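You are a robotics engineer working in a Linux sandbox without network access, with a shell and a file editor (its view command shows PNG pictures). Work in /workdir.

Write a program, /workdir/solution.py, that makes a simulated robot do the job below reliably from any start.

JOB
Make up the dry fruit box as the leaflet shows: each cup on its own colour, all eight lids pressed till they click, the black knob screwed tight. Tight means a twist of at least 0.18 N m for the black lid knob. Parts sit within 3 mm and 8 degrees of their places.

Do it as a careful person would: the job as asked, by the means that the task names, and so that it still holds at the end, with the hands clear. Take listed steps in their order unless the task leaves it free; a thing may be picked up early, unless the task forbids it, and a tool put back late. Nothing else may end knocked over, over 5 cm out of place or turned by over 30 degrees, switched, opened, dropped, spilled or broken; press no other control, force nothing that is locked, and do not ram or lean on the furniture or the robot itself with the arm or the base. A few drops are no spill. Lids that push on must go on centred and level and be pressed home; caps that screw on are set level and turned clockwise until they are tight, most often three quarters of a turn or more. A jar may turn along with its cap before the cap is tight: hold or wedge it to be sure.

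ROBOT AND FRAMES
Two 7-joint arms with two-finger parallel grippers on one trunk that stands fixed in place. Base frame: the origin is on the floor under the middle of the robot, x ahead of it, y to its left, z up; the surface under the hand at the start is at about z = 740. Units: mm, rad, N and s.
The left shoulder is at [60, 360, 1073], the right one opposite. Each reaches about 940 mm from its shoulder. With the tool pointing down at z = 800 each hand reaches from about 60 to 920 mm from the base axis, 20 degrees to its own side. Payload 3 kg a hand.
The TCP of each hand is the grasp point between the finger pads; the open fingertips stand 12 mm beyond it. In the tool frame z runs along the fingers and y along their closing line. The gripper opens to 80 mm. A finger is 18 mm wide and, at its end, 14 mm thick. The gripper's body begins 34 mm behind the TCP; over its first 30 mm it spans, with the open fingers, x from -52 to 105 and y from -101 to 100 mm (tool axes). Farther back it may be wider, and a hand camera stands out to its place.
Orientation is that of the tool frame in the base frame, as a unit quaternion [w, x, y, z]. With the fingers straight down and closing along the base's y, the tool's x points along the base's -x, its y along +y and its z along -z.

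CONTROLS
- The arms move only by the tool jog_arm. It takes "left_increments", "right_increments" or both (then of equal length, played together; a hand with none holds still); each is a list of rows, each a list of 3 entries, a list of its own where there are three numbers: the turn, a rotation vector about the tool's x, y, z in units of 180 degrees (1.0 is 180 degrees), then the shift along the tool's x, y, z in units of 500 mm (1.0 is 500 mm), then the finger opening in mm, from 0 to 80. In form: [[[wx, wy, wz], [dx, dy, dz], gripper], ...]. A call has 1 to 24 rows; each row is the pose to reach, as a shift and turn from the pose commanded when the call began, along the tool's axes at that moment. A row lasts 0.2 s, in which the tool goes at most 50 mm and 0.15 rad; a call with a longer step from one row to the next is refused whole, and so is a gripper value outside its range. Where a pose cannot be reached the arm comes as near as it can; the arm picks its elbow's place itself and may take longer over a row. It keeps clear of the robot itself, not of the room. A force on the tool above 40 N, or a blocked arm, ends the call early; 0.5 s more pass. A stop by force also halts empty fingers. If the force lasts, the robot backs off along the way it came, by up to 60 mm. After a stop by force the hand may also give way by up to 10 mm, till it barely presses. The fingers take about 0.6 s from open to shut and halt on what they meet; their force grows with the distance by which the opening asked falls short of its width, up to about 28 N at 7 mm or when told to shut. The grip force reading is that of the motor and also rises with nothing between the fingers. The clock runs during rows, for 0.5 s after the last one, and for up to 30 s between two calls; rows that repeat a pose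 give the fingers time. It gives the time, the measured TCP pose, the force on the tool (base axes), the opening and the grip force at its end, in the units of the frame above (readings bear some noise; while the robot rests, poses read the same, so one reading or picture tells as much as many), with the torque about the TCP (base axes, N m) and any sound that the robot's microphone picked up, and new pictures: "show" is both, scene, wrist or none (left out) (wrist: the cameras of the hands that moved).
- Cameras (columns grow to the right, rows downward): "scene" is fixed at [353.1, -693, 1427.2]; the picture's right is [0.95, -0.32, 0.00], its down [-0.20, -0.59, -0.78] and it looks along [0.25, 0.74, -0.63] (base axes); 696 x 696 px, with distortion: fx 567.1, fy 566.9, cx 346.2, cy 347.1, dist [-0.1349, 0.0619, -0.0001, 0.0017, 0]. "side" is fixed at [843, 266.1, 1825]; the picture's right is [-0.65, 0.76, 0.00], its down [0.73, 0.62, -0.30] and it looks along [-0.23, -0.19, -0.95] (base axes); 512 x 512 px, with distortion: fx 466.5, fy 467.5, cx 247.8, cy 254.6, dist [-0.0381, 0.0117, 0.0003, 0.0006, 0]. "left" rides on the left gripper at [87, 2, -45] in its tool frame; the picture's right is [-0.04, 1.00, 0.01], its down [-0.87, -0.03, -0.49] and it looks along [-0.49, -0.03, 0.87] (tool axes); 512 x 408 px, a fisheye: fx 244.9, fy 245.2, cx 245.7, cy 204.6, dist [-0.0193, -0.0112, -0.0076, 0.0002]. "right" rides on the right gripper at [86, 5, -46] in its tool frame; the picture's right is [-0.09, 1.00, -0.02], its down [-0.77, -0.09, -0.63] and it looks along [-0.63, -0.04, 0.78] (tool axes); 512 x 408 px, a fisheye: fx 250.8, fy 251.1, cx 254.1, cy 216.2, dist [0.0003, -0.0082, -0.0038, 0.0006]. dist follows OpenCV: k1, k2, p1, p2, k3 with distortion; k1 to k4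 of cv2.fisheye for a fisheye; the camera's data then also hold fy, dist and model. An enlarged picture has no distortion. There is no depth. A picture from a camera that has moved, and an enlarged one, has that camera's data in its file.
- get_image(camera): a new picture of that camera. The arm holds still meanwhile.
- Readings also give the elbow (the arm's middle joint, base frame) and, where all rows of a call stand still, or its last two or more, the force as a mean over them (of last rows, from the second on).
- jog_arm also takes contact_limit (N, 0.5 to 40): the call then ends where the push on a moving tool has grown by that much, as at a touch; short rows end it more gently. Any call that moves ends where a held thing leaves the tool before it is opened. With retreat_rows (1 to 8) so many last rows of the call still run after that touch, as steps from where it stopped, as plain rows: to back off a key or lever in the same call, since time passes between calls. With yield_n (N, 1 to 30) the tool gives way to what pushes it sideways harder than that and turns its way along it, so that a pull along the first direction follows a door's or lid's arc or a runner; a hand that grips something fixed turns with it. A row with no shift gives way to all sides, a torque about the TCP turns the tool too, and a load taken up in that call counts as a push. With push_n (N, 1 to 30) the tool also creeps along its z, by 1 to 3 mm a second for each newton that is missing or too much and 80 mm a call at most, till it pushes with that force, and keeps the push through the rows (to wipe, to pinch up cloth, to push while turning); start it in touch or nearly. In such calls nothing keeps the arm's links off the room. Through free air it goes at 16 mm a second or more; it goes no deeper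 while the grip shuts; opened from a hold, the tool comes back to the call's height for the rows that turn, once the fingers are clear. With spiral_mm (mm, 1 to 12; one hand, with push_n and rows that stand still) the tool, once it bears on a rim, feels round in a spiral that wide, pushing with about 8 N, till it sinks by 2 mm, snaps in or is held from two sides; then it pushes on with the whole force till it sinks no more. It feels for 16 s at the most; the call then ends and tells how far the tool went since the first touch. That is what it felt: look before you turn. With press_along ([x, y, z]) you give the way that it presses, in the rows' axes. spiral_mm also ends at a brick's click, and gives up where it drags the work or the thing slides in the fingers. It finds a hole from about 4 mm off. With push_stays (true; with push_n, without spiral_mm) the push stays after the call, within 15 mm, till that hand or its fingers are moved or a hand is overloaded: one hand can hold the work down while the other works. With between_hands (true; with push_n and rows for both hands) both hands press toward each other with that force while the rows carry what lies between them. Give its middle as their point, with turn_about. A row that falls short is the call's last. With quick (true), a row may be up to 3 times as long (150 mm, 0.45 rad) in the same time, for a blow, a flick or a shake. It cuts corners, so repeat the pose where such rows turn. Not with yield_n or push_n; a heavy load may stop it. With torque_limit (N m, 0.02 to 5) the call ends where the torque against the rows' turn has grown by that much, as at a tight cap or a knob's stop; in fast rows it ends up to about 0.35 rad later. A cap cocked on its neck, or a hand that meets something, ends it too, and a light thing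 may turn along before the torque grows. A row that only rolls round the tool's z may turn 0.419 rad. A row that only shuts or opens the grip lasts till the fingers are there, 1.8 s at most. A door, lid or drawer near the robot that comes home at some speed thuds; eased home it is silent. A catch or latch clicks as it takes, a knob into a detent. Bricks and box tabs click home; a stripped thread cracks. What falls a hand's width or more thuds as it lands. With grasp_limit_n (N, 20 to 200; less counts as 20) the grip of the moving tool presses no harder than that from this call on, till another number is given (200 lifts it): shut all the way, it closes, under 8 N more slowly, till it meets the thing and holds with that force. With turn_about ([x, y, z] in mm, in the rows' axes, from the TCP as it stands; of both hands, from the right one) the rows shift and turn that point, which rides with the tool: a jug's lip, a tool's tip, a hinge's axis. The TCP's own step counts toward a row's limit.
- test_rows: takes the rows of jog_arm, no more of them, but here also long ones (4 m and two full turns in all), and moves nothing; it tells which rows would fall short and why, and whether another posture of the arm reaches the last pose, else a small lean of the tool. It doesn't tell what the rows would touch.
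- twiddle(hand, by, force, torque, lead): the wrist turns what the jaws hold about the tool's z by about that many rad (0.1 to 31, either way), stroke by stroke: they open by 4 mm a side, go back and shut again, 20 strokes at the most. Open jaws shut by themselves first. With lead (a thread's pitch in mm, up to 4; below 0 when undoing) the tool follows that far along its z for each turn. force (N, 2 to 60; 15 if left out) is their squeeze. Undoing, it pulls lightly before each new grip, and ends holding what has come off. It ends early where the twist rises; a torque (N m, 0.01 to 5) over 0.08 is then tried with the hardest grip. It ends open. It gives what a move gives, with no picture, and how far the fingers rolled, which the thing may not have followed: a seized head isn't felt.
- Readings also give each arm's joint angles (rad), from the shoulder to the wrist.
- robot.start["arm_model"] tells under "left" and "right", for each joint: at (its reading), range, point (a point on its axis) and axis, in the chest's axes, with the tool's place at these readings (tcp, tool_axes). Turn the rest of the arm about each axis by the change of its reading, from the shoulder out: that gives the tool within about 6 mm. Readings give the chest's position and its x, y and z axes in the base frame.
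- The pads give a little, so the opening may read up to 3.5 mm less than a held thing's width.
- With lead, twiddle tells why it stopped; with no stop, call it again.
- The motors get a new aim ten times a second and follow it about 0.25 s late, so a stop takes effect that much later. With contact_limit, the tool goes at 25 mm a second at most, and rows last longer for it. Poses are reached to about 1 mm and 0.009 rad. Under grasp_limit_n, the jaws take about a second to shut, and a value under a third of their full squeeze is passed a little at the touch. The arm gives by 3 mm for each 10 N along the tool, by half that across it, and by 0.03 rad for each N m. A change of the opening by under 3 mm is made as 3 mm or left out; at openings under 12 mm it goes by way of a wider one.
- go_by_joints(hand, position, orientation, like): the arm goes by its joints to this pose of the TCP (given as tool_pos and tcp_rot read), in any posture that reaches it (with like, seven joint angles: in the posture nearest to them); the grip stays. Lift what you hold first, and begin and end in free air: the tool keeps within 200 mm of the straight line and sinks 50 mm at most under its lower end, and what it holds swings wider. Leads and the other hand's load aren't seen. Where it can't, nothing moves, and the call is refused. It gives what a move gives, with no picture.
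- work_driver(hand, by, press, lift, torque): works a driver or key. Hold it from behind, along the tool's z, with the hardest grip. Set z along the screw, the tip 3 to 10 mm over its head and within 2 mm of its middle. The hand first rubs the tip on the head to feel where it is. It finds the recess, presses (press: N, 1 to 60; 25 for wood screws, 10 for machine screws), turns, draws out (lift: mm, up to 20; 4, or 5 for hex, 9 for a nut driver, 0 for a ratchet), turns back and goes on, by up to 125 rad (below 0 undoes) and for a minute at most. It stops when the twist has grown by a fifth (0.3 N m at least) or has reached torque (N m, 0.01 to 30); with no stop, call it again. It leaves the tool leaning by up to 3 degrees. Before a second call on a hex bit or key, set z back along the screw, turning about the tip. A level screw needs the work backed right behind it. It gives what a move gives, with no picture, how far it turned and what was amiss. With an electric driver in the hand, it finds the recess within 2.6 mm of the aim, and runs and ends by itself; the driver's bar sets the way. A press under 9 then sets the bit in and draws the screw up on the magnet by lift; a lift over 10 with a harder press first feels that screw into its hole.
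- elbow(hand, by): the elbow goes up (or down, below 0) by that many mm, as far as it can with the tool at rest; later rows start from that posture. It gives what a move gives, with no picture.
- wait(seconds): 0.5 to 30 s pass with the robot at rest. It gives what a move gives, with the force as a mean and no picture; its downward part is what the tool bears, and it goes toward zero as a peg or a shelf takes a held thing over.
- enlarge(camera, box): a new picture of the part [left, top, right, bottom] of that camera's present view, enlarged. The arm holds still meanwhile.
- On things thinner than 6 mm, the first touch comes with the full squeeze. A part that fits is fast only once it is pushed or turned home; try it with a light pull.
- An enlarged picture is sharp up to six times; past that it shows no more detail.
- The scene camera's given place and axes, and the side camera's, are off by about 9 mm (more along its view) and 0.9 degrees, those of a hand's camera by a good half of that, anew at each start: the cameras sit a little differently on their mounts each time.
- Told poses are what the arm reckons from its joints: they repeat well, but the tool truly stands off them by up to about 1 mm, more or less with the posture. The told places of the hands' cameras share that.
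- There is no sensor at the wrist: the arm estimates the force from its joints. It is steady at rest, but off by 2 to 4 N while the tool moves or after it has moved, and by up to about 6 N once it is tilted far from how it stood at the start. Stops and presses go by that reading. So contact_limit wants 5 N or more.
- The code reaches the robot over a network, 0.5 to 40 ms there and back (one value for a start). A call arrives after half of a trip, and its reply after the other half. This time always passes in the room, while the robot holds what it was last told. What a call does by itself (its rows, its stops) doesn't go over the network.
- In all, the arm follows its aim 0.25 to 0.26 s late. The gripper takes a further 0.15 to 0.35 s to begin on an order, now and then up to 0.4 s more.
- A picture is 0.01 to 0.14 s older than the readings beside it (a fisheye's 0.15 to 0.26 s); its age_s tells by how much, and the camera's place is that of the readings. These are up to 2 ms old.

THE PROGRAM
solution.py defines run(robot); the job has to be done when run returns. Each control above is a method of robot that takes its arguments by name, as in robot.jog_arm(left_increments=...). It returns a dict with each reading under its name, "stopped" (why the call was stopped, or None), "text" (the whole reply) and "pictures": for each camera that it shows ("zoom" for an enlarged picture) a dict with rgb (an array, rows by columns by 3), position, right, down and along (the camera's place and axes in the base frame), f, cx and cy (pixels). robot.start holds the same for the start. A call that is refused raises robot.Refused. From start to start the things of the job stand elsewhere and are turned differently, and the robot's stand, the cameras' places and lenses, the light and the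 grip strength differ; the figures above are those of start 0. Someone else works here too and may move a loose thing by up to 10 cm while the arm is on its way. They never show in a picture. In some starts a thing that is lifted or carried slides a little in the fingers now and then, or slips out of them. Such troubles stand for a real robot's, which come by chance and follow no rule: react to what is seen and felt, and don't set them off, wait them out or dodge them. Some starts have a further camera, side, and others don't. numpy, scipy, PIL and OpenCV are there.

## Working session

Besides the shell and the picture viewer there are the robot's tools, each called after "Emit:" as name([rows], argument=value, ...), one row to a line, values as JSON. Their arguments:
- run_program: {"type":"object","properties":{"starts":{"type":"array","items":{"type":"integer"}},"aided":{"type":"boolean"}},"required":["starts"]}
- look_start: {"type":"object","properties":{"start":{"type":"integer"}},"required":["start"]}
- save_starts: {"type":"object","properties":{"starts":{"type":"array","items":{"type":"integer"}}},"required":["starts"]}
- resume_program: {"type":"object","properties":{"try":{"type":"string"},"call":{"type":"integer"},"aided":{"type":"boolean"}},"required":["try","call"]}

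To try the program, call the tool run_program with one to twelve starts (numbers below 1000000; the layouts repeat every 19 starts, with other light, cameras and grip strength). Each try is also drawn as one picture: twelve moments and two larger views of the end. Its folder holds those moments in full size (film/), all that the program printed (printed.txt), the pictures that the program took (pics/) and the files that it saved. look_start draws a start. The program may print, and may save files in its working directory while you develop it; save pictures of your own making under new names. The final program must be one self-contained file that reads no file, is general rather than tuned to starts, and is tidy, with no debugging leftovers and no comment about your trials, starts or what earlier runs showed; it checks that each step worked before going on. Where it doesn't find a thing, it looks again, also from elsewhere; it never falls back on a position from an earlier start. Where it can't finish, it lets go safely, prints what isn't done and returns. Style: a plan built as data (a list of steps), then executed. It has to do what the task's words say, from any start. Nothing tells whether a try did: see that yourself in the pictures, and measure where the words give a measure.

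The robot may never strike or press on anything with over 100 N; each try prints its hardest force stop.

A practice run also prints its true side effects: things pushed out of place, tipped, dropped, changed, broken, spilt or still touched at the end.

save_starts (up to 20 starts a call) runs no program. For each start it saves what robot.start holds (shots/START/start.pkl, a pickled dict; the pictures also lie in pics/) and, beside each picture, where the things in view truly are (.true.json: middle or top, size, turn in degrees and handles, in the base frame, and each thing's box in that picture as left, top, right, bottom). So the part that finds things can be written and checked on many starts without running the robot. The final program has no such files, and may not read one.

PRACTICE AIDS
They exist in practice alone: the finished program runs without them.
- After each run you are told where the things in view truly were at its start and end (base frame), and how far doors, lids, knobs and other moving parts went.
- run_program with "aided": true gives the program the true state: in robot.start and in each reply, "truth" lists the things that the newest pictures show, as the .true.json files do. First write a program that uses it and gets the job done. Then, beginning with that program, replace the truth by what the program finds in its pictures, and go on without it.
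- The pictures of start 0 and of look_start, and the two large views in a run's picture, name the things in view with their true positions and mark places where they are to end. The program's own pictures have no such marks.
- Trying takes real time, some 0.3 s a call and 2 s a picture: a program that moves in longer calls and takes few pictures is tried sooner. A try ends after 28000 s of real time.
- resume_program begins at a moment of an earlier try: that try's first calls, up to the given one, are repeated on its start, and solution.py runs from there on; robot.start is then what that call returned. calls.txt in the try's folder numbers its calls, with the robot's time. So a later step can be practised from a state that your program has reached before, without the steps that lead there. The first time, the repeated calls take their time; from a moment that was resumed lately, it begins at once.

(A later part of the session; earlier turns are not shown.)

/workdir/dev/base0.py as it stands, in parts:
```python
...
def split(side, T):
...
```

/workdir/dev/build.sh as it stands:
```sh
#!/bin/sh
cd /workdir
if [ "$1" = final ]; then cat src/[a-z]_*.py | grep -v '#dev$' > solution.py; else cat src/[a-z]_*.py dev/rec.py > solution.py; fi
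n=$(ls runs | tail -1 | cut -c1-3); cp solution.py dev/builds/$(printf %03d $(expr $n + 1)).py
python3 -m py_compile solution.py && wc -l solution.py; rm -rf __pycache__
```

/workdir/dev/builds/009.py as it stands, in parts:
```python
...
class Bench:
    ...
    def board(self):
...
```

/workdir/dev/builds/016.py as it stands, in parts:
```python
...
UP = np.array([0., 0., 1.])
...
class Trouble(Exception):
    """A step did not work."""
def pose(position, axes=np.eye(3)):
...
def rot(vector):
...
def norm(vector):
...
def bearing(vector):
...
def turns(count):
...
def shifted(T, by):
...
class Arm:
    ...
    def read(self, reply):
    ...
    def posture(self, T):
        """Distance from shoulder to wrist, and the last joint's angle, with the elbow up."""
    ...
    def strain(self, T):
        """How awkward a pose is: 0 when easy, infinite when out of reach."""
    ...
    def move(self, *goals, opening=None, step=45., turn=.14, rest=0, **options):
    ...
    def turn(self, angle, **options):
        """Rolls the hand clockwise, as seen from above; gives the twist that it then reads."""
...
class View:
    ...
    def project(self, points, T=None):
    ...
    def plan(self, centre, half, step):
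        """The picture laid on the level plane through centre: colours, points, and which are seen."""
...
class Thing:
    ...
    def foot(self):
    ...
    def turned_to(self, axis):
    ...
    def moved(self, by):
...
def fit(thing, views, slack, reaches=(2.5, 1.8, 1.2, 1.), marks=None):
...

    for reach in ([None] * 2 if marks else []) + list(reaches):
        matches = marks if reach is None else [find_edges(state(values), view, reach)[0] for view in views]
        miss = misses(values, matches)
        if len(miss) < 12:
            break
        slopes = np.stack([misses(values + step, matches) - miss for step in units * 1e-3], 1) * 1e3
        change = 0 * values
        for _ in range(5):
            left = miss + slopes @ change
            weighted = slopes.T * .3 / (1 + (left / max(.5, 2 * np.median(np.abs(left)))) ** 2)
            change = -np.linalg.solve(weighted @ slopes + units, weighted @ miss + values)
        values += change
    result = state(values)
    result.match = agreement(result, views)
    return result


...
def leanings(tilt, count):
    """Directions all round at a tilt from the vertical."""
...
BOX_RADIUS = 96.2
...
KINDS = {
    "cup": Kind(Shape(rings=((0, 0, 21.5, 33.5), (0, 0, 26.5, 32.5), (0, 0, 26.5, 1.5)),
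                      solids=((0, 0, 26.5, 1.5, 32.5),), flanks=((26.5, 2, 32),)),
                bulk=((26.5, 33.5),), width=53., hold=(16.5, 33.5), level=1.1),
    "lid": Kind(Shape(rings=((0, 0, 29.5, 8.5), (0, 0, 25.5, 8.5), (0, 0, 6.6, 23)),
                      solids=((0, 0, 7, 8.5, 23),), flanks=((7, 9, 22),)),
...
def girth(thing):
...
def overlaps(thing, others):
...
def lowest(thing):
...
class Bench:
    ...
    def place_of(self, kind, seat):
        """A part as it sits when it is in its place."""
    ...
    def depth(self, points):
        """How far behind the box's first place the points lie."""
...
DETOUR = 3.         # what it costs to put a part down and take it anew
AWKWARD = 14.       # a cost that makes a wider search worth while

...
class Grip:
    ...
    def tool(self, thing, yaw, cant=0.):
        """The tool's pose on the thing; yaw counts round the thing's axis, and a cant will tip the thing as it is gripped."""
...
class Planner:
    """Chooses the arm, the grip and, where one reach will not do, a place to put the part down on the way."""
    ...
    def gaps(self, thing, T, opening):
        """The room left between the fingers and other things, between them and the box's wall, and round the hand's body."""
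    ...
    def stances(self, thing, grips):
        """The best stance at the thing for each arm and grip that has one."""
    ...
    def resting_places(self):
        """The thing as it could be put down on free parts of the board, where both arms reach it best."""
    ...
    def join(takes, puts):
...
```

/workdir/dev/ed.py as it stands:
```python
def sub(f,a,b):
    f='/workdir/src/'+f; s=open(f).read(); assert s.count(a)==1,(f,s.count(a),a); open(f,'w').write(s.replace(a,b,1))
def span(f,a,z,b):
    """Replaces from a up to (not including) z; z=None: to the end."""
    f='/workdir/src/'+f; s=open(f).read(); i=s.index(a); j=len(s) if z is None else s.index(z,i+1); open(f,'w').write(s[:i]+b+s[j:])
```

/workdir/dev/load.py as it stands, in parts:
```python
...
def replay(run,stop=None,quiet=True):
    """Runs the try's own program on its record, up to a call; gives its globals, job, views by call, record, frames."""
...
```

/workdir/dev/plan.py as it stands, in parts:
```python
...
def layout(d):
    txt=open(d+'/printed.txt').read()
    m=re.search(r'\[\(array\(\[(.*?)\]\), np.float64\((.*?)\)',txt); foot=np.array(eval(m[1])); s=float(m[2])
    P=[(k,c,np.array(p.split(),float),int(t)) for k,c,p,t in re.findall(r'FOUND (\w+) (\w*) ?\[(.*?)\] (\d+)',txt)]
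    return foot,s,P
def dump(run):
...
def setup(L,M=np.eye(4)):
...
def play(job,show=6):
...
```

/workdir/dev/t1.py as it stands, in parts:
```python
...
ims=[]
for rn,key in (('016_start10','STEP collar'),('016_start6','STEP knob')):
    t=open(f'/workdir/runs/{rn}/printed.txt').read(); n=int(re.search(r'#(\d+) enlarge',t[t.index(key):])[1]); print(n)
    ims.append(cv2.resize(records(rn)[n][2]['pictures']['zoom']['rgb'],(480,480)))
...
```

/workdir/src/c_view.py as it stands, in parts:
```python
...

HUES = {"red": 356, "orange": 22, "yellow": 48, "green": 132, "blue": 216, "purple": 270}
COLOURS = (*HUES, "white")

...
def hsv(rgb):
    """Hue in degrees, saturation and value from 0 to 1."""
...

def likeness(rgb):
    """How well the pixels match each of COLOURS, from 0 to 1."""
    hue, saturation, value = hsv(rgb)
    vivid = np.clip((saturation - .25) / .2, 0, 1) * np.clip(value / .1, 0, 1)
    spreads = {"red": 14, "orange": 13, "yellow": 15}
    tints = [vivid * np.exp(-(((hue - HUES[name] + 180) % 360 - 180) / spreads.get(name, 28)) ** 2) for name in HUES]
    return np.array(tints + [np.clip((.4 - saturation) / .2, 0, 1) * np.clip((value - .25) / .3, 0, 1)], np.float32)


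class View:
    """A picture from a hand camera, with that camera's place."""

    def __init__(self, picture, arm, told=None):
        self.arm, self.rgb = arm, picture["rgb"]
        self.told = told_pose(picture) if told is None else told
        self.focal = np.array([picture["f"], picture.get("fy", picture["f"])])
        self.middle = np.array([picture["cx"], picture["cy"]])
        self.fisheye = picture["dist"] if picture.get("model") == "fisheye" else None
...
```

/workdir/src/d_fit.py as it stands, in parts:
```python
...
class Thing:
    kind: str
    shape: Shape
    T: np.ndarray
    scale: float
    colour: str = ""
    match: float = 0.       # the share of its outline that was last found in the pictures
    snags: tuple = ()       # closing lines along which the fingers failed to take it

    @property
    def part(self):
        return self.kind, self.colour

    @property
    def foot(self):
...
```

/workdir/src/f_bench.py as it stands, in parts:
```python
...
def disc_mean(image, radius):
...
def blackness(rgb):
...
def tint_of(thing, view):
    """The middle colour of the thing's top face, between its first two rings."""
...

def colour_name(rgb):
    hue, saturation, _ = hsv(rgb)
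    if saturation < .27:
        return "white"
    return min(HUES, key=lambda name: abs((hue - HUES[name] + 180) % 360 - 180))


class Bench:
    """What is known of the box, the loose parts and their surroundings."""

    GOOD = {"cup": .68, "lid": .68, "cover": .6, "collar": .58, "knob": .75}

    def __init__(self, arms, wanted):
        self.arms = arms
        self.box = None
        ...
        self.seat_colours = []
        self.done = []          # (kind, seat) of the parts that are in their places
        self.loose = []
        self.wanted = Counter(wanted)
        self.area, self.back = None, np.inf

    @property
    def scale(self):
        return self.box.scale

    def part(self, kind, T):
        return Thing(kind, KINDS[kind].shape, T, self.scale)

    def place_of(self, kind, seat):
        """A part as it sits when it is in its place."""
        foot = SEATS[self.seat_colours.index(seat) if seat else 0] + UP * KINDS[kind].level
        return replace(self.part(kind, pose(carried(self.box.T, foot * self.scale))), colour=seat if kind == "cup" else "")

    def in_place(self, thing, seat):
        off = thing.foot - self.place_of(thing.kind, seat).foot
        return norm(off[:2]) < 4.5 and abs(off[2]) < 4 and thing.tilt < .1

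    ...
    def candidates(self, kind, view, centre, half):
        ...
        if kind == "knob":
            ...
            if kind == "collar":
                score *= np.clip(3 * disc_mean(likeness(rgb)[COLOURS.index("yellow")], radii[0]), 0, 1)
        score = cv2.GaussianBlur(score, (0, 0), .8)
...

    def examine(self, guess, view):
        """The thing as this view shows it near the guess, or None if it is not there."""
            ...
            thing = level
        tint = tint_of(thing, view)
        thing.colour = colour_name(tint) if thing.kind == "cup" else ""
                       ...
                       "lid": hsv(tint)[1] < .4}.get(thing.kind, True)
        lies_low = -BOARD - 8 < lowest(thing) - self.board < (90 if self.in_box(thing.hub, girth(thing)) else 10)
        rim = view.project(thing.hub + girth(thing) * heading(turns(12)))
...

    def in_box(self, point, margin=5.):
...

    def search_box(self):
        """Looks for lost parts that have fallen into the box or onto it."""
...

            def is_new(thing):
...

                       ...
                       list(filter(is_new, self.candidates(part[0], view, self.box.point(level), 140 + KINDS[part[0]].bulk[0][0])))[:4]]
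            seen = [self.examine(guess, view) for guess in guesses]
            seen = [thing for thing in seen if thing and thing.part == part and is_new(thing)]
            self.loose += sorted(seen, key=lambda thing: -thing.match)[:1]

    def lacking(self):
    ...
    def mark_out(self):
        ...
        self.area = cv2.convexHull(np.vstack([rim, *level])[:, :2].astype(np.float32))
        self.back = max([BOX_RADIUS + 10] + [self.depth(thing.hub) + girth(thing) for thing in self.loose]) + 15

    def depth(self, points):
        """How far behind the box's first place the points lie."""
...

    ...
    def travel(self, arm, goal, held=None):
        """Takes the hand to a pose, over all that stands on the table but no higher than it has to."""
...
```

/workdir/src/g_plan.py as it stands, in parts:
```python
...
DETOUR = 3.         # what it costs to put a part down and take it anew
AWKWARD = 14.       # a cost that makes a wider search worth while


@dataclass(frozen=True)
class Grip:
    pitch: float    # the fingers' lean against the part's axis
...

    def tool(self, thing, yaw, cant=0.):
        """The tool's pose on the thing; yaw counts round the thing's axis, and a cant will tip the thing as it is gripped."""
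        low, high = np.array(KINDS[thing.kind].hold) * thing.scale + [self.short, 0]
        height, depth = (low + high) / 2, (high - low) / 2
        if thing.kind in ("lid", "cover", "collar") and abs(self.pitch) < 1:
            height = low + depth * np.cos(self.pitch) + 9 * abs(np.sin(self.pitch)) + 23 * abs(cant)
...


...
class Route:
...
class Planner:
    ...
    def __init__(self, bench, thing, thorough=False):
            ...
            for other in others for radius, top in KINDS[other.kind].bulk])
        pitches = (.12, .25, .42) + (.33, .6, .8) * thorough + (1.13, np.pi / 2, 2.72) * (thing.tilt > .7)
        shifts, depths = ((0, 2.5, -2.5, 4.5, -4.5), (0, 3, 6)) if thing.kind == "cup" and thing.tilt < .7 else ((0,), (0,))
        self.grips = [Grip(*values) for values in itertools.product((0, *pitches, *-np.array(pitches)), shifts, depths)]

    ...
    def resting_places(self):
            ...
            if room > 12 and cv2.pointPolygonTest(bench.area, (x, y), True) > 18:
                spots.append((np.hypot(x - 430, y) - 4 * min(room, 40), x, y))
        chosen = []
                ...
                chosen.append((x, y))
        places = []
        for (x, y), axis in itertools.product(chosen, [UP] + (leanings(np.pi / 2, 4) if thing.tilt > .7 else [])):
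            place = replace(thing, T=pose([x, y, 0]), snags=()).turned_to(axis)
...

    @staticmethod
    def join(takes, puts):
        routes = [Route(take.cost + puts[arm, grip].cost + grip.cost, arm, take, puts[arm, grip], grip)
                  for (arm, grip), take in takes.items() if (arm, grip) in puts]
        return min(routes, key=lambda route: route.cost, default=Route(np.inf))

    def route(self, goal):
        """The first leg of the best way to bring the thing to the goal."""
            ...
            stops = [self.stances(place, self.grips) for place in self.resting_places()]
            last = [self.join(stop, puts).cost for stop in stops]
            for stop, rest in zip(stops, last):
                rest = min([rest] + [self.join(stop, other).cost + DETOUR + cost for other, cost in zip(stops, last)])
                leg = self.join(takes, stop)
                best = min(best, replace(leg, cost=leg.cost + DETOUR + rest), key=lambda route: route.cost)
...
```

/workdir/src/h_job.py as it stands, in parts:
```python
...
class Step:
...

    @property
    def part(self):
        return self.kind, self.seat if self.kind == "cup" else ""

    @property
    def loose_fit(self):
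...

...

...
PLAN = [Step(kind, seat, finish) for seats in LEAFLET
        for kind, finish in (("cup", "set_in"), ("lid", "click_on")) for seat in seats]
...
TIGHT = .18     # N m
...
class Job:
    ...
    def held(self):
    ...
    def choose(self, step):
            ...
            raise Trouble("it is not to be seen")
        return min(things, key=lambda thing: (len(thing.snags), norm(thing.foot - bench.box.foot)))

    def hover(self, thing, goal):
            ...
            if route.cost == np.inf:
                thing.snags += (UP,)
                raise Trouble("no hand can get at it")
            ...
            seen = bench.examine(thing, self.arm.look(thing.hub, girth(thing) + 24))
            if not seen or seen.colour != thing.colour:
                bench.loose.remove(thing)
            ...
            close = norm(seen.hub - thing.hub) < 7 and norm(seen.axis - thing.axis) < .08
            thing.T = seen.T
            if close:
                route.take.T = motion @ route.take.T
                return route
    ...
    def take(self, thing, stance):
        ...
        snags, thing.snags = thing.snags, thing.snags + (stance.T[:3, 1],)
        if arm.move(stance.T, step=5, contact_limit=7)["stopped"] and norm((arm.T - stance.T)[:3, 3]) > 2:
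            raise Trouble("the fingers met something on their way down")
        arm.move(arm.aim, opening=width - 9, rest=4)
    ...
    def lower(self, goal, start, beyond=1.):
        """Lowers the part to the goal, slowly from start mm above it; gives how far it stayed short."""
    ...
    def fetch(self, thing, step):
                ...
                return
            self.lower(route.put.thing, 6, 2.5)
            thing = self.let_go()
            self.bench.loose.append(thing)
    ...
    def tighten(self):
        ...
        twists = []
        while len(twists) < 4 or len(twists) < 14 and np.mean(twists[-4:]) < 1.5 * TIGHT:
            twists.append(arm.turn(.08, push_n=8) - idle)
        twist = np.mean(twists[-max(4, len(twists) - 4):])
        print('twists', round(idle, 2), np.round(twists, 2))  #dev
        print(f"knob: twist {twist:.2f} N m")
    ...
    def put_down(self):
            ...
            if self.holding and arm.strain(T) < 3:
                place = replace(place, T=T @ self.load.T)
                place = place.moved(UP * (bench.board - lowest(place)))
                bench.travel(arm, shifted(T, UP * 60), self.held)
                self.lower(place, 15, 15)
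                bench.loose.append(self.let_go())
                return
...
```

View /workdir/dev/a.png

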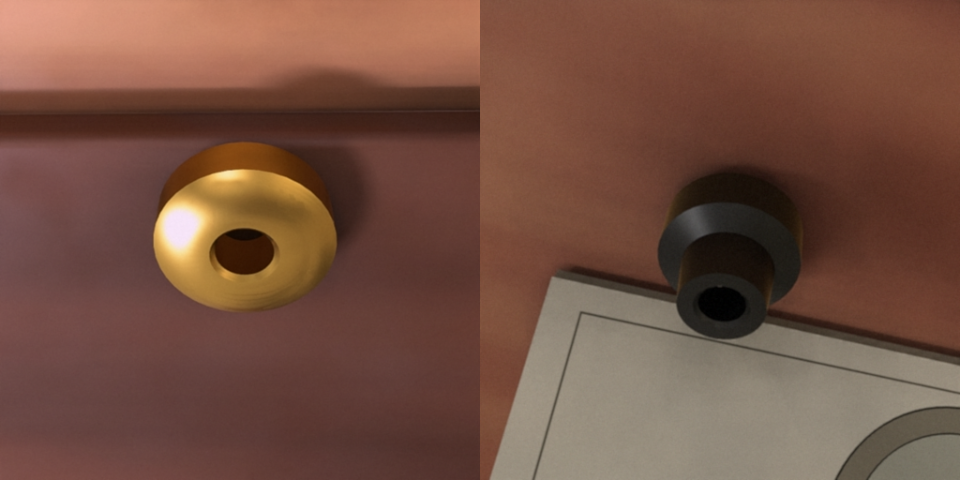

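```bash
cd /workdir/dev; cat > t2.py <<'EOF'
from load import *
import os
for d in sorted(glob.glob('/workdir/runs/01[056]*')):
    rn=d.split('/')[-1]; t=open(d+'/printed.txt').read()
    n=int(re.findall(r'#(\d+)',t.split('    ex ')[0])[-1])-1
    g,job,V,rec,fr=replay(rn,n); b=job.bench; hs=g['hsv']
    T={x['name'].split()[0]:np.array(x['centre']) for x in rec[0][2]['truth'] if x['name'].endswith(' cup')}
    C={}; cam=None
    for l in t.split('\n'):
        m=re.match(r'  #(\d+) enlarge',l)
        if m: cam=rec[int(m[1])][1]['camera']
        m=re.match(r'    ex cup \w+ \[(.*?)\] \d+ (\S+) \[(.*?)\]',l)
        if m and float(m[2])>.7:
            p=np.array(m[1].split(),float); c=min(T,key=lambda c:np.linalg.norm((T[c]-p)[:2]))
            if np.linalg.norm((T[c]-p)[:2])<12: C.setdefault((cam,c),[]).append(hs(np.array(m[3].split(),float)))
    w=lambda h:(h+30)%360-30
    for a in job.arms:
        row=f'{rn[4:]:8}{a.side[0]}'
        for c in ('red','orange','yellow','white'):
            P=g['carried'](b.box.T,(g['SEATS'][b.seat_colours.index(c)]+8*g['heading'](g['turns'](12)))*b.scale)
            H=np.array([hs(np.median(g['sample'](v.smooth,v.project(P)[None])[0],0)) for k,v in V.items() if v.arm is a and v.fisheye is None])
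            X=np.array(C.get((a.side,c),[[np.nan]*3]))
            f=(lambda A:A[:,1]*100) if c=='white' else (lambda A:w(A[:,0]))
            row+=f' |{np.median(f(H)):4.0f}: {f(X).min():3.0f}..{f(X).max():3.0f}'
        print(row.replace('nan','   '))
EOF
python3 t2.py; python3 - <<'EOF'
from plan import *
for r in ('016_start6','016_start8','016_start10','016_start15','016_start16'): dump(r)
g,job,V,rec,fr=replay('016_start6',363); globals().update(g)
b=job.bench; t=b.loose[0]; t.snags=(); print(t.foot,b.board,b.back,b.depth(t.foot),lowest(t))
P=Planner(b,t); print({(a.side,k.pitch):round(s.cost,1) for (a,k),s in P.stances(t,P.grips).items()})
for y in turns(8): T=Grip(2.72,0,0).tool(t,y); print(T[:3,3],T[:3,2],P.gaps(t,T,40),job.arms[1].strain(T))
for p in P.resting_places()[:5]: print(p.foot,p.axis,{(a.side[0],round(k.pitch,1)):round(float(s.cost),1) for (a,k),s in P.stances(p,P.grips).items() if abs(k.pitch)>1})
EOF
```

```text
start20 l |   4:  -2.. -1 |  23:    ..    |  46:  46.. 46 |   3:   2..  2
start20 r |   5:    ..    |  25:  22.. 23 |  46:  47.. 47 |   4:   3..  3
start3  l |  -5:    ..    |  20:  25.. 25 |  45:  50.. 50 |  11:    ..   
start3  r |  -4:   0..  1 |  20:  27.. 27 |  46:  54.. 54 |  11:   8.. 10
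start4  l |   1:    ..    |  22:    ..    |  45:  53.. 53 |   6:   4..  4
start4  r |   0:   8..  9 |  22:  28.. 28 |  45:  50.. 50 |   5:   4..  4
start0  l |  -1:    ..    |  22:  22.. 23 |  47:  59.. 59 |   3:    ..   
start0  r |   1:  -1.. -1 |  23:    ..    |  45:  50.. 50 |   8:   1..  1
start17 l |  -0:    ..    |  20:    ..    |  43:    ..    |  11:    ..   
start17 r |  -2:  -4..  2 |  23:  25.. 28 |  47:  52.. 54 |   5:   5..  6
start2  l |  -1:    ..    |  22:    ..    |  45:    ..    |   7:    ..   
start2  r |  -1:   3..  5 |  22:  27.. 27 |  45:  51.. 51 |   6:   4..  4
start5  l |  -1:   2..  2 |  19:    ..    |  42:    ..    |   4:    ..   
start5  r |  -1:    ..    |  21:  21.. 21 |  43:  47.. 47 |   3:   2..  2
start10 l |  -7: -11..-11 |  16:  18.. 18 |  38:  41.. 41 |   8:   8..  8
start10 r |  -6:  -6.. -6 |  16:  18.. 18 |  37:  49.. 49 |  10:   4..  4
start15 l |  -4:  -1.. -1 |  17:    ..    |  40:  45.. 45 |   8:  10.. 10
start15 r |  -4:   1..  1 |  18:  22.. 24 |  40:  46.. 46 |   5:   5..  5
start16 l |   3:   8.. 11 |  24:    ..    |  48:  55.. 55 |   3:    ..   
start16 r |   3:    ..    |  25:  28.. 30 |  48:  53.. 53 |   4:   3..  3
start36 l |  -0:    ..    |  19:    ..    |  41:    ..    |   8:    ..   
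start36 r |   0: -11.. -7 |  20:  17.. 18 |  42:  40.. 41 |   6:   6..  6
start6  l |  -0:    ..    |  20:    ..    |  42:  43.. 43 |  12:    ..   
start6  r |  -0:  -4.. -3 |  21:  19.. 21 |  42:  44.. 44 |  11:   9.. 10
start8  l |   1:    ..    |  24:    ..    |  46:    ..    |   7:    ..   
start8  r |   1:   5..  6 |  23:  26.. 27 |  45:  52.. 52 |   8:   7..  7
[ 691.73 -416.47  775.88] 759.093342458903 207.65576653798274 199.3949816308014 745.8841995483016
{}
[ 693.7  -415.46  760.46] [-0.38 -0.13 -0.91] [-inf -inf -inf] inf
[ 693.66 -417.11  760.43] [-0.38  0.18 -0.91] [-inf -inf -inf] 0.16089462495686704
[ 692.47 -418.24  760.42] [-0.15  0.4  -0.91] [-inf -inf -inf] 0
[ 690.82 -418.21  760.42] [ 0.16  0.39 -0.91] [-inf -inf -inf] 0
[ 689.69 -417.02  760.44] [ 0.38  0.16 -0.91] [-inf -inf -inf] 0
[ 689.72 -415.37  760.47] [ 0.37 -0.15 -0.92] [-inf -inf -inf] 0
[ 690.91 -414.23  760.48] [ 0.15 -0.37 -0.92] [-inf -inf -inf] inf
[ 692.56 -414.27  760.48] [-0.17 -0.36 -0.92] [-inf -inf -inf] inf
[444.   -16.   759.09] [ 0. -0.  1.] {('l', 1.1): 4.3, ('r', 1.1): 4.3}
[429.4  -16.   774.91] [ 1. -0.  0.] {('l', np.float64(-1.6)): 0.0, ('r', np.float64(-1.6)): 0.0}
[444.   -30.6  774.91] [0. 1. 0.] {('l', 1.1): 0.6, ('l', np.float64(-1.1)): 0.8, ('r', np.float64(-1.1)): 0.6}
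[458.6  -16.   774.91] [-1. -0.  0.] {('l', 1.1): 0.9, ('l', 1.6): 0.0, ('l', np.float64(-1.1)): 0.7, ('r', 1.6): 0.0, ('r', np.float64(-1.1)): 0.7}
[444.    -1.4  774.91] [-0. -1.  0.] {}
```

```bash
cd /workdir; f(){ sed -n "/^STEP $2/,/^grip.*/p" runs/$1/printed.txt | grep -vE "enlarge" | cut -c1-170 | head -$3; }; f 016_start16 "orange cup" 20;  sed -n "/^STEP lid of the orange/,/^in hand/p" runs/016_start10/printed.txt | grep -v enlarge | cut -c1-150 | head -16
```

```text
STEP orange cup
route right 2.1 final gaps 7.3 3.6 0.25 -2.5 6
  #227 444.5 r [683.4, -508.9, 840.2] F [-1.3, 0.6, -0.1] Tz -0.12 w 79.9 0.0  
    ex cup orange [ 685.2 -507.7  744.7] 0 0.99 [200. 101.  13.] True True True
  #229 446.3 r [684.6, -507.0, 794.1] F [0.3, -0.2, -0.4] Tz -0.1 w 66.0 0.1  
  #230 447.6 r [685.1, -506.3, 788.2] F [0.3, 0.1, 1.2] Tz -0.11 w 66.0 0.0 {'contact_limit': 7} ['touch@4']
orange cup: the fingers met something on their way down
TROUBLE orange cup the fingers met something on their way down
  #231 449.0 r [685.0, -506.3, 788.2] F [0.2, 0.4, 1.4] Tz -0.11 w 66.0 0.4  
  #232 450.1 r [684.6, -506.3, 828.3] F [-1.2, 0.2, -0.4] Tz -0.11 w 66.0 0.0  
route right 2.3 final gaps 5.9 3.0 0.25 -2.5 3
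  #233 458.7 r [684.9, -509.5, 837.5] F [0.0, 0.8, 0.0] Tz 0.11 w 79.9 0.2  
    ex cup orange [ 684.8 -508.1  744.9] 0 0.99 [244. 133.  25.] True True True
  #235 460.4 r [684.1, -509.9, 794.5] F [0.3, 0.6, -0.2] Tz 0.26 w 65.0 0.1  
  #236 461.8 r [684.5, -510.3, 775.6] F [0.1, 0.0, 0.5] Tz 0.21 w 65.0 0.0 {'contact_limit': 7} 
  #237 463.7 r [684.5, -510.3, 775.6] F [0.1, 0.1, 0.8] Tz 0.19 w 48.8 29.1  
grip -1.2 [-0.8 -1.2 -0.4]
STEP lid of the orange cup
route left 0.1 final gaps 28.4 10.1 0 0 0
  #223 367.1 l [440.0, 386.3, 837.3] F [-0.3, -0.3, 0.0] Tz -0.02 w 79.7 0.1  
    ex lid  [438.9 388.6 752.9] 0 0.98 [147. 128. 121.] True True True
  #225 369.2 l [439.6, 388.0, 793.8] F [0.1, -0.1, -0.8] Tz -0.03 w 29.9 0.0  
  #226 370.6 l [438.7, 388.0, 775.7] F [-0.2, -0.3, -1.1] Tz -0.02 w 29.9 0.1 {'contact_limit': 7} 
  #227 372.5 l [438.7, 388.1, 775.7] F [-0.2, -0.1, -1.2] Tz -0.01 w 6.0 0.0  
grip -8.2 [-0.2 -0.5  0.7]
lid of the orange cup: the fingers did not close on it
TROUBLE lid of the orange cup the fingers did not close on it
  #228 373.8 l [438.7, 388.0, 775.7] F [-0.3, -0.2, -1.1] Tz -0.01 w 6.0 0.0  
  #229 375.1 l [439.5, 388.5, 815.4] F [0.0, -1.0, -0.7] Tz -0.03 w 6.0 0.1  
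route left 0.0 final gaps 26.3 10.1 0 0 0
  #230 377.6 l [432.7, 470.2, 837.6] F [-1.3, -0.8, -1.6] Tz -0.06 w 80.1 0.2  
    ex lid  [432.4 473.6 753.1] 0 0.99 [150. 130. 122.] True True True
  #232 379.2 l [433.0, 473.1, 793.9] F [0.1, -0.8, 0.3] Tz 0.02 w 29.9 0.0  
```

```bash
cd /workdir/dev; python3 - <<'EOF'
from ed import *
span('f_bench.py','def colour_name(','class Bench','''def unlike(rgb, colour):
    """How far a tint is from a named colour; under 1 it may pass for it."""
    hue, saturation, _ = hsv(rgb)
    if colour == "white":
        return saturation / .3
    return np.hypot(hue_gap(hue, colour) / 1.8, .25 / max(saturation, .01))


''')
span('c_view.py','def likeness(','class View','''def hue_gap(hue, colour):
    """How far a hue lies from a colour's, in widths of that colour's band."""
    middle, width = HUES[colour]
    return ((hue - middle + 180) % 360 - 180) / width


def likeness(rgb):
    """How well the pixels match each of COLOURS, from 0 to 1."""
    hue, saturation, value = hsv(rgb)
    vivid = np.clip((saturation - .25) / .2, 0, 1) * np.clip(value / .1, 0, 1)
    tints = [vivid * np.exp(-hue_gap(hue, colour) ** 2) for colour in HUES]
    return np.array(tints + [np.clip((.4 - saturation) / .2, 0, 1) * np.clip((value - .25) / .3, 0, 1)], np.float32)


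''')
span('c_view.py','HUES = {','COLOURS =','''HUES = {"red": (358, 14), "orange": (22, 13), "yellow": (47, 15), "green": (132, 28), "blue": (216, 28), "purple": (270, 28)}
''')
sub('d_fit.py','''    colour: str = ""
''','''    colour: str = ""        # of cups alone
    tint: tuple = ()        # its colour as the camera saw it
''')
span('f_bench.py','        tint = tint_of(thing, view)','        lies_low','''        thing.tint = tint = tint_of(thing, view)
        colours = ["yellow"] if thing.kind == "collar" else [thing.colour] if thing.colour else COLOURS
        looks_right = {"knob": blackness(tint) > .3, "lid": hsv(tint)[1] < .45 or self.in_box(thing.hub),
                       "cover": True}.get(thing.kind, any(unlike(tint, colour) < 1 for colour in colours))
''')
sub('f_bench.py','np.clip(3 * disc_mean(likeness','np.clip(5 * disc_mean(likeness')
span('f_bench.py','''        self.loose = []
        for thing in sorted(found''','    def search_box','''        self.loose = []
        for thing in sorted(found, key=lambda thing: -thing.match - girth(thing) / 100):
            if (thing.kind == "cup" or thing.part in self.lacking()) and not overlaps(thing, self.loose):
                self.loose.append(thing)
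        self.name_cups()

    def name_cups(self):
        """Shares out the wanted colours among the loose cups, so that a colour cast cannot swap two of them."""
        cups = [thing for thing in self.loose if thing.kind == "cup"]
        colours = [colour for kind, colour in self.wanted if kind == "cup"]
        gaps = np.array([unlike(cup.tint, colour) for cup in cups for colour in colours]).reshape(len(cups), len(colours))
        costs = np.where(gaps < 1, gaps ** 2 - 3 * np.array([cup.match for cup in cups])[:, None], 9)
        self.loose = [thing for thing in self.loose if thing not in cups]
        for i, j in zip(*linear_sum_assignment(costs)):
            if gaps[i, j] < 1:
                cups[i].colour = colours[j]
                self.loose.append(cups[i])

''')
sub('f_bench.py','''            seen = [self.examine(guess, view) for guess in guesses]
            seen = [thing for thing in seen if thing and thing.part == part and is_new(thing)]''','''            seen = [self.examine(replace(guess, colour=part[1]), view) for guess in guesses]
            seen = [thing for thing in seen if thing and is_new(thing)]''')
sub('h_job.py','if not seen or seen.colour != thing.colour:','if not seen:')
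sub('h_job.py','''            thing.T = seen.T
''','''            thing.T = seen.T
            bench.make_room(thing)
''')
span('f_bench.py','        self.back = max([BOX','    def depth(','''        self.back = BOX_RADIUS + 25
        for thing in self.loose:
            self.make_room(thing)

    def make_room(self, thing):
        """Where a part lies, the leaflet is not; one that is off the board may lie right against it."""
        self.back = max(self.back, self.depth(thing.hub) + girth(thing) + (15 if lowest(thing) > self.board - 6 else 2))

''')
sub('g_plan.py','''np.array(KINDS[thing.kind].hold) * thing.scale + [self.short, 0]
        height, depth = (low + high) / 2, (high - low) / 2
''','''np.array(KINDS[thing.kind].hold) * thing.scale
        height, depth = (low + high + self.short * np.cos(self.pitch)) / 2, (high - low - self.short) / 2
''')
span('g_plan.py','        shifts, depths =','        self.grips =','''        shifts = (0, 2.5, -2.5, 4.5, -4.5) if thing.kind == "cup" and thing.tilt < .7 else (0,)
        depths = {"cup": (0, 3, 6), "knob": (0, 3)}.get(thing.kind, (0,))
''')
span('h_job.py','        if arm.move(stance.T, step=5, contact_limit=7)','            raise Trouble("the fingers met','''        if all(arm.move(stance.T, step=5, contact_limit=limit)["stopped"] and norm((arm.T - stance.T)[:3, 3]) > 2 for limit in (7, 8)):
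''')
sub('h_job.py','(len(thing.snags), norm','(len(thing.snags) // 2, norm'); sub('h_job.py','thing.snags += (UP,)','thing.snags += (UP, UP)')
span('h_job.py','        while len(twists) < 4',"        print('twists'",'''        while len(twists) < 3 or len(twists) < 14 and np.mean(twists[-3:]) < 1.5 * TIGHT:
            twists.append(arm.turn(.08, push_n=8) - idle)
        twist = np.mean(twists[-3 if len(twists) < 14 else -8:])
''')
EOF
./build.sh; python3 lint.py; cat > t3.py <<'EOF'
from plan import *
L=pickle.load(open('lay/6.pkl','rb')); L['P']=[(k,c,pose([691.7,-416.5,775.9],rot([3.13,0,0])) if k=='knob' else T) for k,c,T in L['P']]; pickle.dump(L,open('lay/6.pkl','wb'))
L=pickle.load(open('lay/16.pkl','rb'))
if len(L['P'])<17: L['P'].append(('cup','red',pose([637,197,744.]))); pickle.dump(L,open('lay/16.pkl','wb'))
for f in sorted(glob.glob('lay/*')):
    j=setup(pickle.load(open(f,'rb'))); print(f,round(j.bench.back),play(j))
EOF
time python3 t3.py
```

```text
1558 solution.py
undefined set()
attrs {'get_image', 'Refused', 'jog_arm', 'enlarge'}
unused {'_', 'screw_on', '__str__', 'click_on', 'slip_on', 'run', 'set_in', '__init__'}
lay/0.pkl 147 []
lay/1.pkl 121 []
lay/10.pkl 131 []
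lay/15.pkl 154 []
lay/16.pkl 123 []
lay/17.pkl 168 ['lidy@830,-5:Tr9(p0.3 g28/7)']
lay/2.pkl 150 []
lay/3.pkl 155 ['knob@718,-405:r12(p-1.6 g29/93)>l8(p1.1 g91/83)>l0(p0.0 g94/20)']
lay/4.pkl 154 []
lay/5.pkl 135 []
lay/6.pkl 217 ['knob@692,-416:NONE']
lay/8.pkl 140 []
real	3m24.160s
user	3m24.283s
sys	0m0.028s
```

```bash
cd /workdir/dev; cat > t4.py <<'EOF'
from plan import *
job=setup(pickle.load(open('lay/6.pkl','rb'))); b=job.bench
t=[t for t in b.loose if t.kind=='knob'][0]; b.loose=[t]; b.done=[(s.kind,s.seat) for s in PLAN[:-1]]
P=Planner(b,t); sh=lambda S:{(a.side[0],round(float(k.pitch),1),k.short):round(float(s.cost),1) for (a,k),s in S.items() if abs(k.pitch)>2}
print(sh(P.stances(t,P.grips)))
for y in turns(8)[2:5]: T=Grip(2.72,0,3).tool(t,y); print(T[:3,3],T[:3,2],P.gaps(t,T,40),job.arms[1].strain(T))
for p in P.resting_places()[:5]:
    print(p.foot,p.axis,sh(P.stances(p,P.grips)))
    if p.tilt>1:
      for y in turns(2)+bearing(p.axis):
        for pt in (2.72,-2.72):
          T=Grip(pt,0,3).tool(p,y)
          if T[2,2]<0: print('   ',T[:3,3],T[:3,2],P.gaps(p,T,40),job.arms[1].posture(T))
EOF
python3 t4.py
```

```text
{}
[ 691.7  -419.41  763.24] [-0.    0.4  -0.92] [-13.1  252.27 -59.73] 0
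[ 689.74 -418.6   763.23] [ 0.29  0.28 -0.92] [ -9.46 232.29 -34.36] 0
[ 688.94 -416.65  763.2 ] [ 0.41 -0.01 -0.91] [  3.94 217.73  -0.34] 0
[456.    20.   759.09] [ 0. -0.  1.] {}
[441.4   20.   774.91] [ 1. -0.  0.] {}
    [454.09  20.   777.67] [ 0.91 -0.   -0.41] [ 35.63  40.9  -65.23] (447.05567756390883, np.float64(-3.4555923745645574))
    [454.09  20.   777.67] [ 0.91 -0.   -0.41] [35.63 40.9  -4.5 ] (447.05567756390883, np.float64(-0.31399972097476514))
[456.     5.4  774.91] [0. 1. 0.] {}
    [456.    18.09 777.67] [ 0.    0.91 -0.41] [ 10.16  13.52 -65.23] (450.61645540470727, np.float64(-2.810939575458268))
    [456.    18.09 777.67] [ 0.    0.91 -0.41] [ 10.16  13.52 -62.21] (450.61645540470727, np.float64(0.3306530781315251))
[470.6   20.   774.91] [-1. -0.  0.] {}
    [457.91  20.   777.67] [-0.91 -0.   -0.41] [ 10.27  13.64 -65.23] (666.5907575340299, np.float64(-2.7282179769201718))
    [457.91  20.   777.67] [-0.91 -0.   -0.41] [ 10.27  13.64 -61.54] (666.5907575340299, np.float64(0.4133746766696209))
[456.    34.6  774.91] [-0. -1.  0.] {}
    [456.    21.91 777.67] [-0.   -0.91 -0.41] [ 35.46  40.72 -65.23] (661.5863830725319, np.float64(-3.5666851250836817))
    [456.    21.91 777.67] [-0.   -0.91 -0.41] [35.46 40.72 -4.5 ] (661.5863830725319, np.float64(-0.4250924714938886))
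```

```bash
cd /workdir/dev; python3 - <<'EOF'
from ed import *
sub('g_plan.py','(1.13, np.pi / 2, 2.72)','(.9, 1.13, np.pi / 2, 2.36, 2.55)')
sub('g_plan.py','"knob": (0, 3)}','"knob": (0, 2.5, 5)}')
EOF
cat > t4.py <<'EOF'
from plan import *
import plan
for l in (6,3):
    job=setup(pickle.load(open(f'lay/{l}.pkl','rb'))); b=job.bench
    t=[t for t in b.loose if t.kind=='knob'][0]; b.loose=[t]; b.done=[(s.kind,s.seat) for s in PLAN[:-1]]
    plan.PLAN=PLAN[-1:]; print(play(job))
EOF
python3 t4.py; ./build.sh
```

```text
['knob@692,-416:NONE']
['knob@718,-405:r12(p-1.6 g29/93)>l8(p1.1 g91/83)>l0(p0.0 g94/20)']
1558 solution.py
```

```bash
cd /workdir/dev; cat > t5.py <<'EOF'
from plan import *
job=setup(pickle.load(open('lay/6.pkl','rb'))); b=job.bench
t=[t for t in b.loose if t.kind=='knob'][0]; b.loose=[t]; b.done=[(s.kind,s.seat) for s in PLAN[:-1]]
P=Planner(b,t); sh=lambda S:' '.join(f'{a.side[0]}{k.pitch:.2f}/{k.short}:{s.cost:.0f}' for (a,k),s in S.items() if abs(k.pitch)>2)
print(sh(P.stances(t,P.grips)))
for y in turns(24)[10:14]: T=Grip(2.55,0,5).tool(t,y); print(T[:3,3],T[:3,2],T[:3,0],P.gaps(t,T,40),job.arms[1].strain(T))
for p in P.resting_places()[:5]:
    print(p.foot,p.axis,sh(P.stances(p,P.grips)))
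EOF
python3 t5.py
```

```text
r-2.36/5:1 r-2.55/2.5:1 r-2.55/5:1
[ 687.95 -418.8   764.21] [ 0.48  0.27 -0.83] [-0.72 -0.42 -0.55] [ -4.69 227.77 -17.22] 0
[ 687.52 -417.76  764.2 ] [ 0.54  0.13 -0.83] [-0.8  -0.22 -0.56] [ -0.05 222.34 -17.55] 0
[ 687.37 -416.64  764.18] [ 0.56 -0.01 -0.83] [-0.83 -0.01 -0.56] [  6.02 215.9  -17.89] 0
[ 687.52 -415.52  764.17] [ 0.54 -0.15 -0.83] [-0.8   0.21 -0.56] [ 12.36 214.1  -18.22] 0.01934308780526485
[456.    20.   759.09] [ 0. -0.  1.] 
[441.4   20.   774.91] [ 1. -0.  0.] l2.36/0:1 l2.36/2.5:1 l2.36/5:1 l2.55/0:2 l2.55/2.5:2 l2.55/5:2 r2.36/0:1 r2.36/2.5:1 r2.36/5:1 r2.55/0:2 r2.55/2.5:2 r2.55/5:2
[456.     5.4  774.91] [0. 1. 0.] 
[470.6   20.   774.91] [-1. -0.  0.] 
[456.    34.6  774.91] [-0. -1.  0.] l2.36/0:1 l2.36/2.5:1 l2.36/5:1 l2.55/0:2 l2.55/2.5:2 l2.55/5:2 r2.36/0:1 r2.36/2.5:1 r2.36/5:1 r2.55/0:2 r2.55/2.5:2 r2.55/5:2
```

```bash
cd /workdir/dev; python3 - <<'EOF'
from ed import *
sub('g_plan.py','(.9, 1.13, np.pi / 2, 2.36, 2.55)','(np.pi / 2, *EASED, *EASED.values())')
sub('g_plan.py','''worth while
''','''worth while
# The hand cannot turn a part over by quite a right angle without touching the board. A part taken at
# the first pitch is put down as if held at the second, and settles by the difference.
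EASED = {1.25: 1.05, 2.07: 1.87, 2.84: 2.64}
''')
sub('g_plan.py','''    def tool(self''','''    @property
    def eased(self):
        return replace(self, pitch=np.sign(self.pitch) * EASED.get(abs(self.pitch), abs(self.pitch)))

    def tool(self''')
span('g_plan.py','        routes = [Route(take.cost','        return min(routes','''        routes = [Route(take.cost + put.cost + grip.cost + extra, arm, take, put, grip) for (arm, grip), take in takes.items()
                  for extra, put in enumerate((puts.get((arm, grip)), puts.get((arm, grip.eased)))) if put]
''')
span('g_plan.py','        places = []\n','    @staticmethod','''        axes = [UP] + leanings(np.pi / 2, 4) * (thing.tilt > .7)
        return [bench.on_board(replace(thing, T=pose([x, y, 0]), snags=()).turned_to(axis)) for x, y in chosen for axis in axes]

''')
sub('f_bench.py','''    def in_place(self''','''    def on_board(self, thing):
        return thing.moved(UP * (self.board - lowest(thing)))

    def in_place(self''')
sub('h_job.py','''            self.lower(route.put.thing, 6, 2.5)
''','''            place = replace(thing, T=route.put.T @ np.linalg.inv(route.take.T) @ thing.T)
            self.lower(self.bench.on_board(place) if thing.tilt > .7 else route.put.thing, 6, 2.5)
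''')
sub('h_job.py','''                place = replace(place, T=T @ self.load.T)
                place = place.moved(UP * (bench.board - lowest(place)))
                bench.travel(arm, shifted(T, UP * 60), self.held)
                self.lower(place, 15, 15)
''','''                bench.travel(arm, shifted(T, UP * (50 + self.held.foot[2] - lowest(self.held))), self.held)
                self.lower(bench.on_board(self.held), 15, 15)
''')
EOF
time python3 t4.py; ./build.sh; python3 lint.py
```

```text
['knob@692,-416:NONE']
['knob@718,-405:r12(p-1.6 g29/93)>l8(p1.2 g91/84)>l0(p0.0 g94/20)']
1564 solution.py
undefined set()
attrs {'jog_arm', 'get_image', 'enlarge', 'Refused'}
unused {'run', 'set_in', '__str__', 'click_on', 'slip_on', 'screw_on', '__init__', '_'}
real	0m13.026s
user	0m13.201s
sys	0m0.024s
```

```bash
cd /workdir/dev; sed -i 's/^for y in turns(24).*/for pt in (2.84,-2.07):\n  for y in np.r_[turns(24)[11:14]+np.pi*(pt<0)]: T=Grip(pt,0,5).tool(t,y); print(T[:3,3],T[:3,2],T[:3,0],P.gaps(t,T,40),job.arms[1].strain(T))/' t5.py; python3 t5.py
```

```text
r2.84/2.5:0 r2.84/5:0 r-2.64/5:3
[ 689.47 -417.22  765.47] [ 0.29  0.07 -0.96] [-0.92 -0.25 -0.29] [ -1.35 222.48  -7.08] 0
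[ 689.4  -416.62  765.46] [ 0.3  -0.01 -0.95] [-0.95 -0.   -0.3 ] [  4.71 218.97  12.34] 0
[ 689.47 -416.02  765.46] [ 0.29 -0.09 -0.95] [-0.92  0.24 -0.3 ] [ 11.06 219.83  14.92] 0
[ 685.12 -418.44  760.6 ] [ 0.85  0.22 -0.48] [0.46 0.13 0.88] [  1.33 222.35  -7.23] 0
[ 684.89 -416.68  760.58] [ 0.88 -0.01 -0.48] [0.48 0.01 0.88] [  8.23 213.22  -7.53] 0
[ 685.12 -414.92  760.56] [ 0.85 -0.23 -0.48] [ 0.46 -0.11  0.88] [ 14.85 208.7   -7.75] 0
[456.    20.   759.09] [ 0. -0.  1.] 
[441.4   20.   774.91] [ 1. -0.  0.] l2.07/0:1 l2.07/2.5:1 l2.07/5:1 l2.64/0:4 l2.64/2.5:3 l2.64/5:3 r2.07/0:1 r2.07/2.5:1 r2.07/5:1 r2.64/0:4 r2.64/2.5:3 r2.64/5:3
[456.     5.4  774.91] [0. 1. 0.] 
[470.6   20.   774.91] [-1. -0.  0.] 
[456.    34.6  774.91] [-0. -1.  0.] l2.07/0:1 l2.07/2.5:1 l2.07/5:1 l2.64/0:4 l2.64/2.5:3 l2.64/5:3 l-2.07/5:2 r2.07/0:1 r2.07/2.5:1 r2.07/5:1 r2.64/0:4 r2.64/2.5:3 r2.64/5:3
```

```bash
cd /workdir/dev; sed -i 's/abs(k.pitch)>2/1<abs(k.pitch)<1.5 and a.sign<0/' t5.py; cat >> t5.py <<'EOF'
goal=b.place_of('knob',''); r=P.route(goal); print(r.cost, len(P.stances(goal,P.grips)))
EOF
python3 t5.py | tail -6; grep -n "def play" -A4 plan.py
```

```text
[456.    20.   759.09] [ 0. -0.  1.] r1.05/0:2 r1.05/2.5:2 r1.05/5:2
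[441.4   20.   774.91] [ 1. -0.  0.] 
[456.     5.4  774.91] [0. 1. 0.] r-1.25/0:0 r-1.25/2.5:0 r-1.25/5:0 r-1.05/0:1 r-1.05/2.5:1 r-1.05/5:1
[470.6   20.   774.91] [-1. -0.  0.] r1.25/0:0 r1.25/2.5:0 r1.25/5:0 r-1.25/0:0 r-1.25/2.5:0 r-1.25/5:0 r-1.05/0:1 r-1.05/2.5:1 r-1.05/5:1
[456.    34.6  774.91] [-0. -1.  0.] 
inf 48
20:def play(job,show=6):
21-    b=job.bench; out=[]
22-    for step in PLAN:
23-        t=job.choose(step); b.loose.remove(t); legs=[]; t0=time.time(); p=t.foot
24-        for _ in range(4):
```

```bash
cd /workdir/dev; python3 - <<'EOF'
from ed import *
sub('g_plan.py','4 * min(room, 40)','4 * min(room, 110 if thing.tilt > .7 else 40)')
span('g_plan.py','            last = [self.join','                leg = self.join','''            hops = np.array([[self.join(stop, other).cost + DETOUR for other in stops] for stop in stops])
            rests = np.array([self.join(stop, puts).cost for stop in stops])
            for _ in stops[:2]:
                rests = np.minimum(rests, (hops + rests).min(1))
            for stop, rest in zip(stops, rests):
''')
sub('h_job.py','''        for _ in range(4):
            goal = self.bench.place_of''','''        for _ in range(5):
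            goal = self.bench.place_of''')
EOF
time python3 t4.py; ./build.sh; python3 lint.py
```

```text
['knob@692,-416:Tr16(p2.8 g10/97)>l7(p1.2 g79/152)>l0(p0.0 g158/18) 10s']
['knob@718,-405:r12(p-1.6 g29/165)>l8(p1.2 g163/81)>r0(p0.0 g92/20)']
1566 solution.py
undefined set()
attrs {'enlarge', 'get_image', 'jog_arm', 'Refused'}
unused {'slip_on', '__init__', '_', 'click_on', '__str__', 'screw_on', 'run', 'set_in'}
real	0m15.337s
user	0m15.509s
sys	0m0.032s
```

```bash
cd /workdir/dev; sed -i 's/^AWKWARD = 14\./AWKWARD = 18./' ../src/g_plan.py; ./build.sh; cat > t6.py <<'EOF'
from load import *
import shutil
shutil.copy('builds/016.py','/tmp/016.py'); shutil.copy('builds/017.py','builds/016.py')
try:
    g,job,V,rec,fr=replay('016_start16',42); print([(t.kind,t.colour,t.foot.round().tolist()) for t in job.bench.loose if t.kind!='lid'],job.bench.lacking())
finally: shutil.copy('/tmp/016.py','builds/016.py')
EOF
python3 t6.py
```

```text
1566 solution.py
diverged at 40: jog_arm vs enlarge
[('cover', '', [780.0, 196.0, 740.0]), ('knob', '', [698.0, -468.0, 734.0]), ('collar', '', [513.0, -150.0, 740.0]), ('cup', 'white', [741.0, -283.0, 745.0]), ('cup', 'yellow', [606.0, 97.0, 742.0]), ('cup', 'purple', [815.0, 28.0, 743.0]), ('cup', 'red', [635.0, 195.0, 741.0]), ('cup', 'blue', [487.0, -255.0, 744.0]), ('cup', 'orange', [686.0, -509.0, 742.0]), ('cup', 'green', [590.0, -334.0, 745.0])] Counter()
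```

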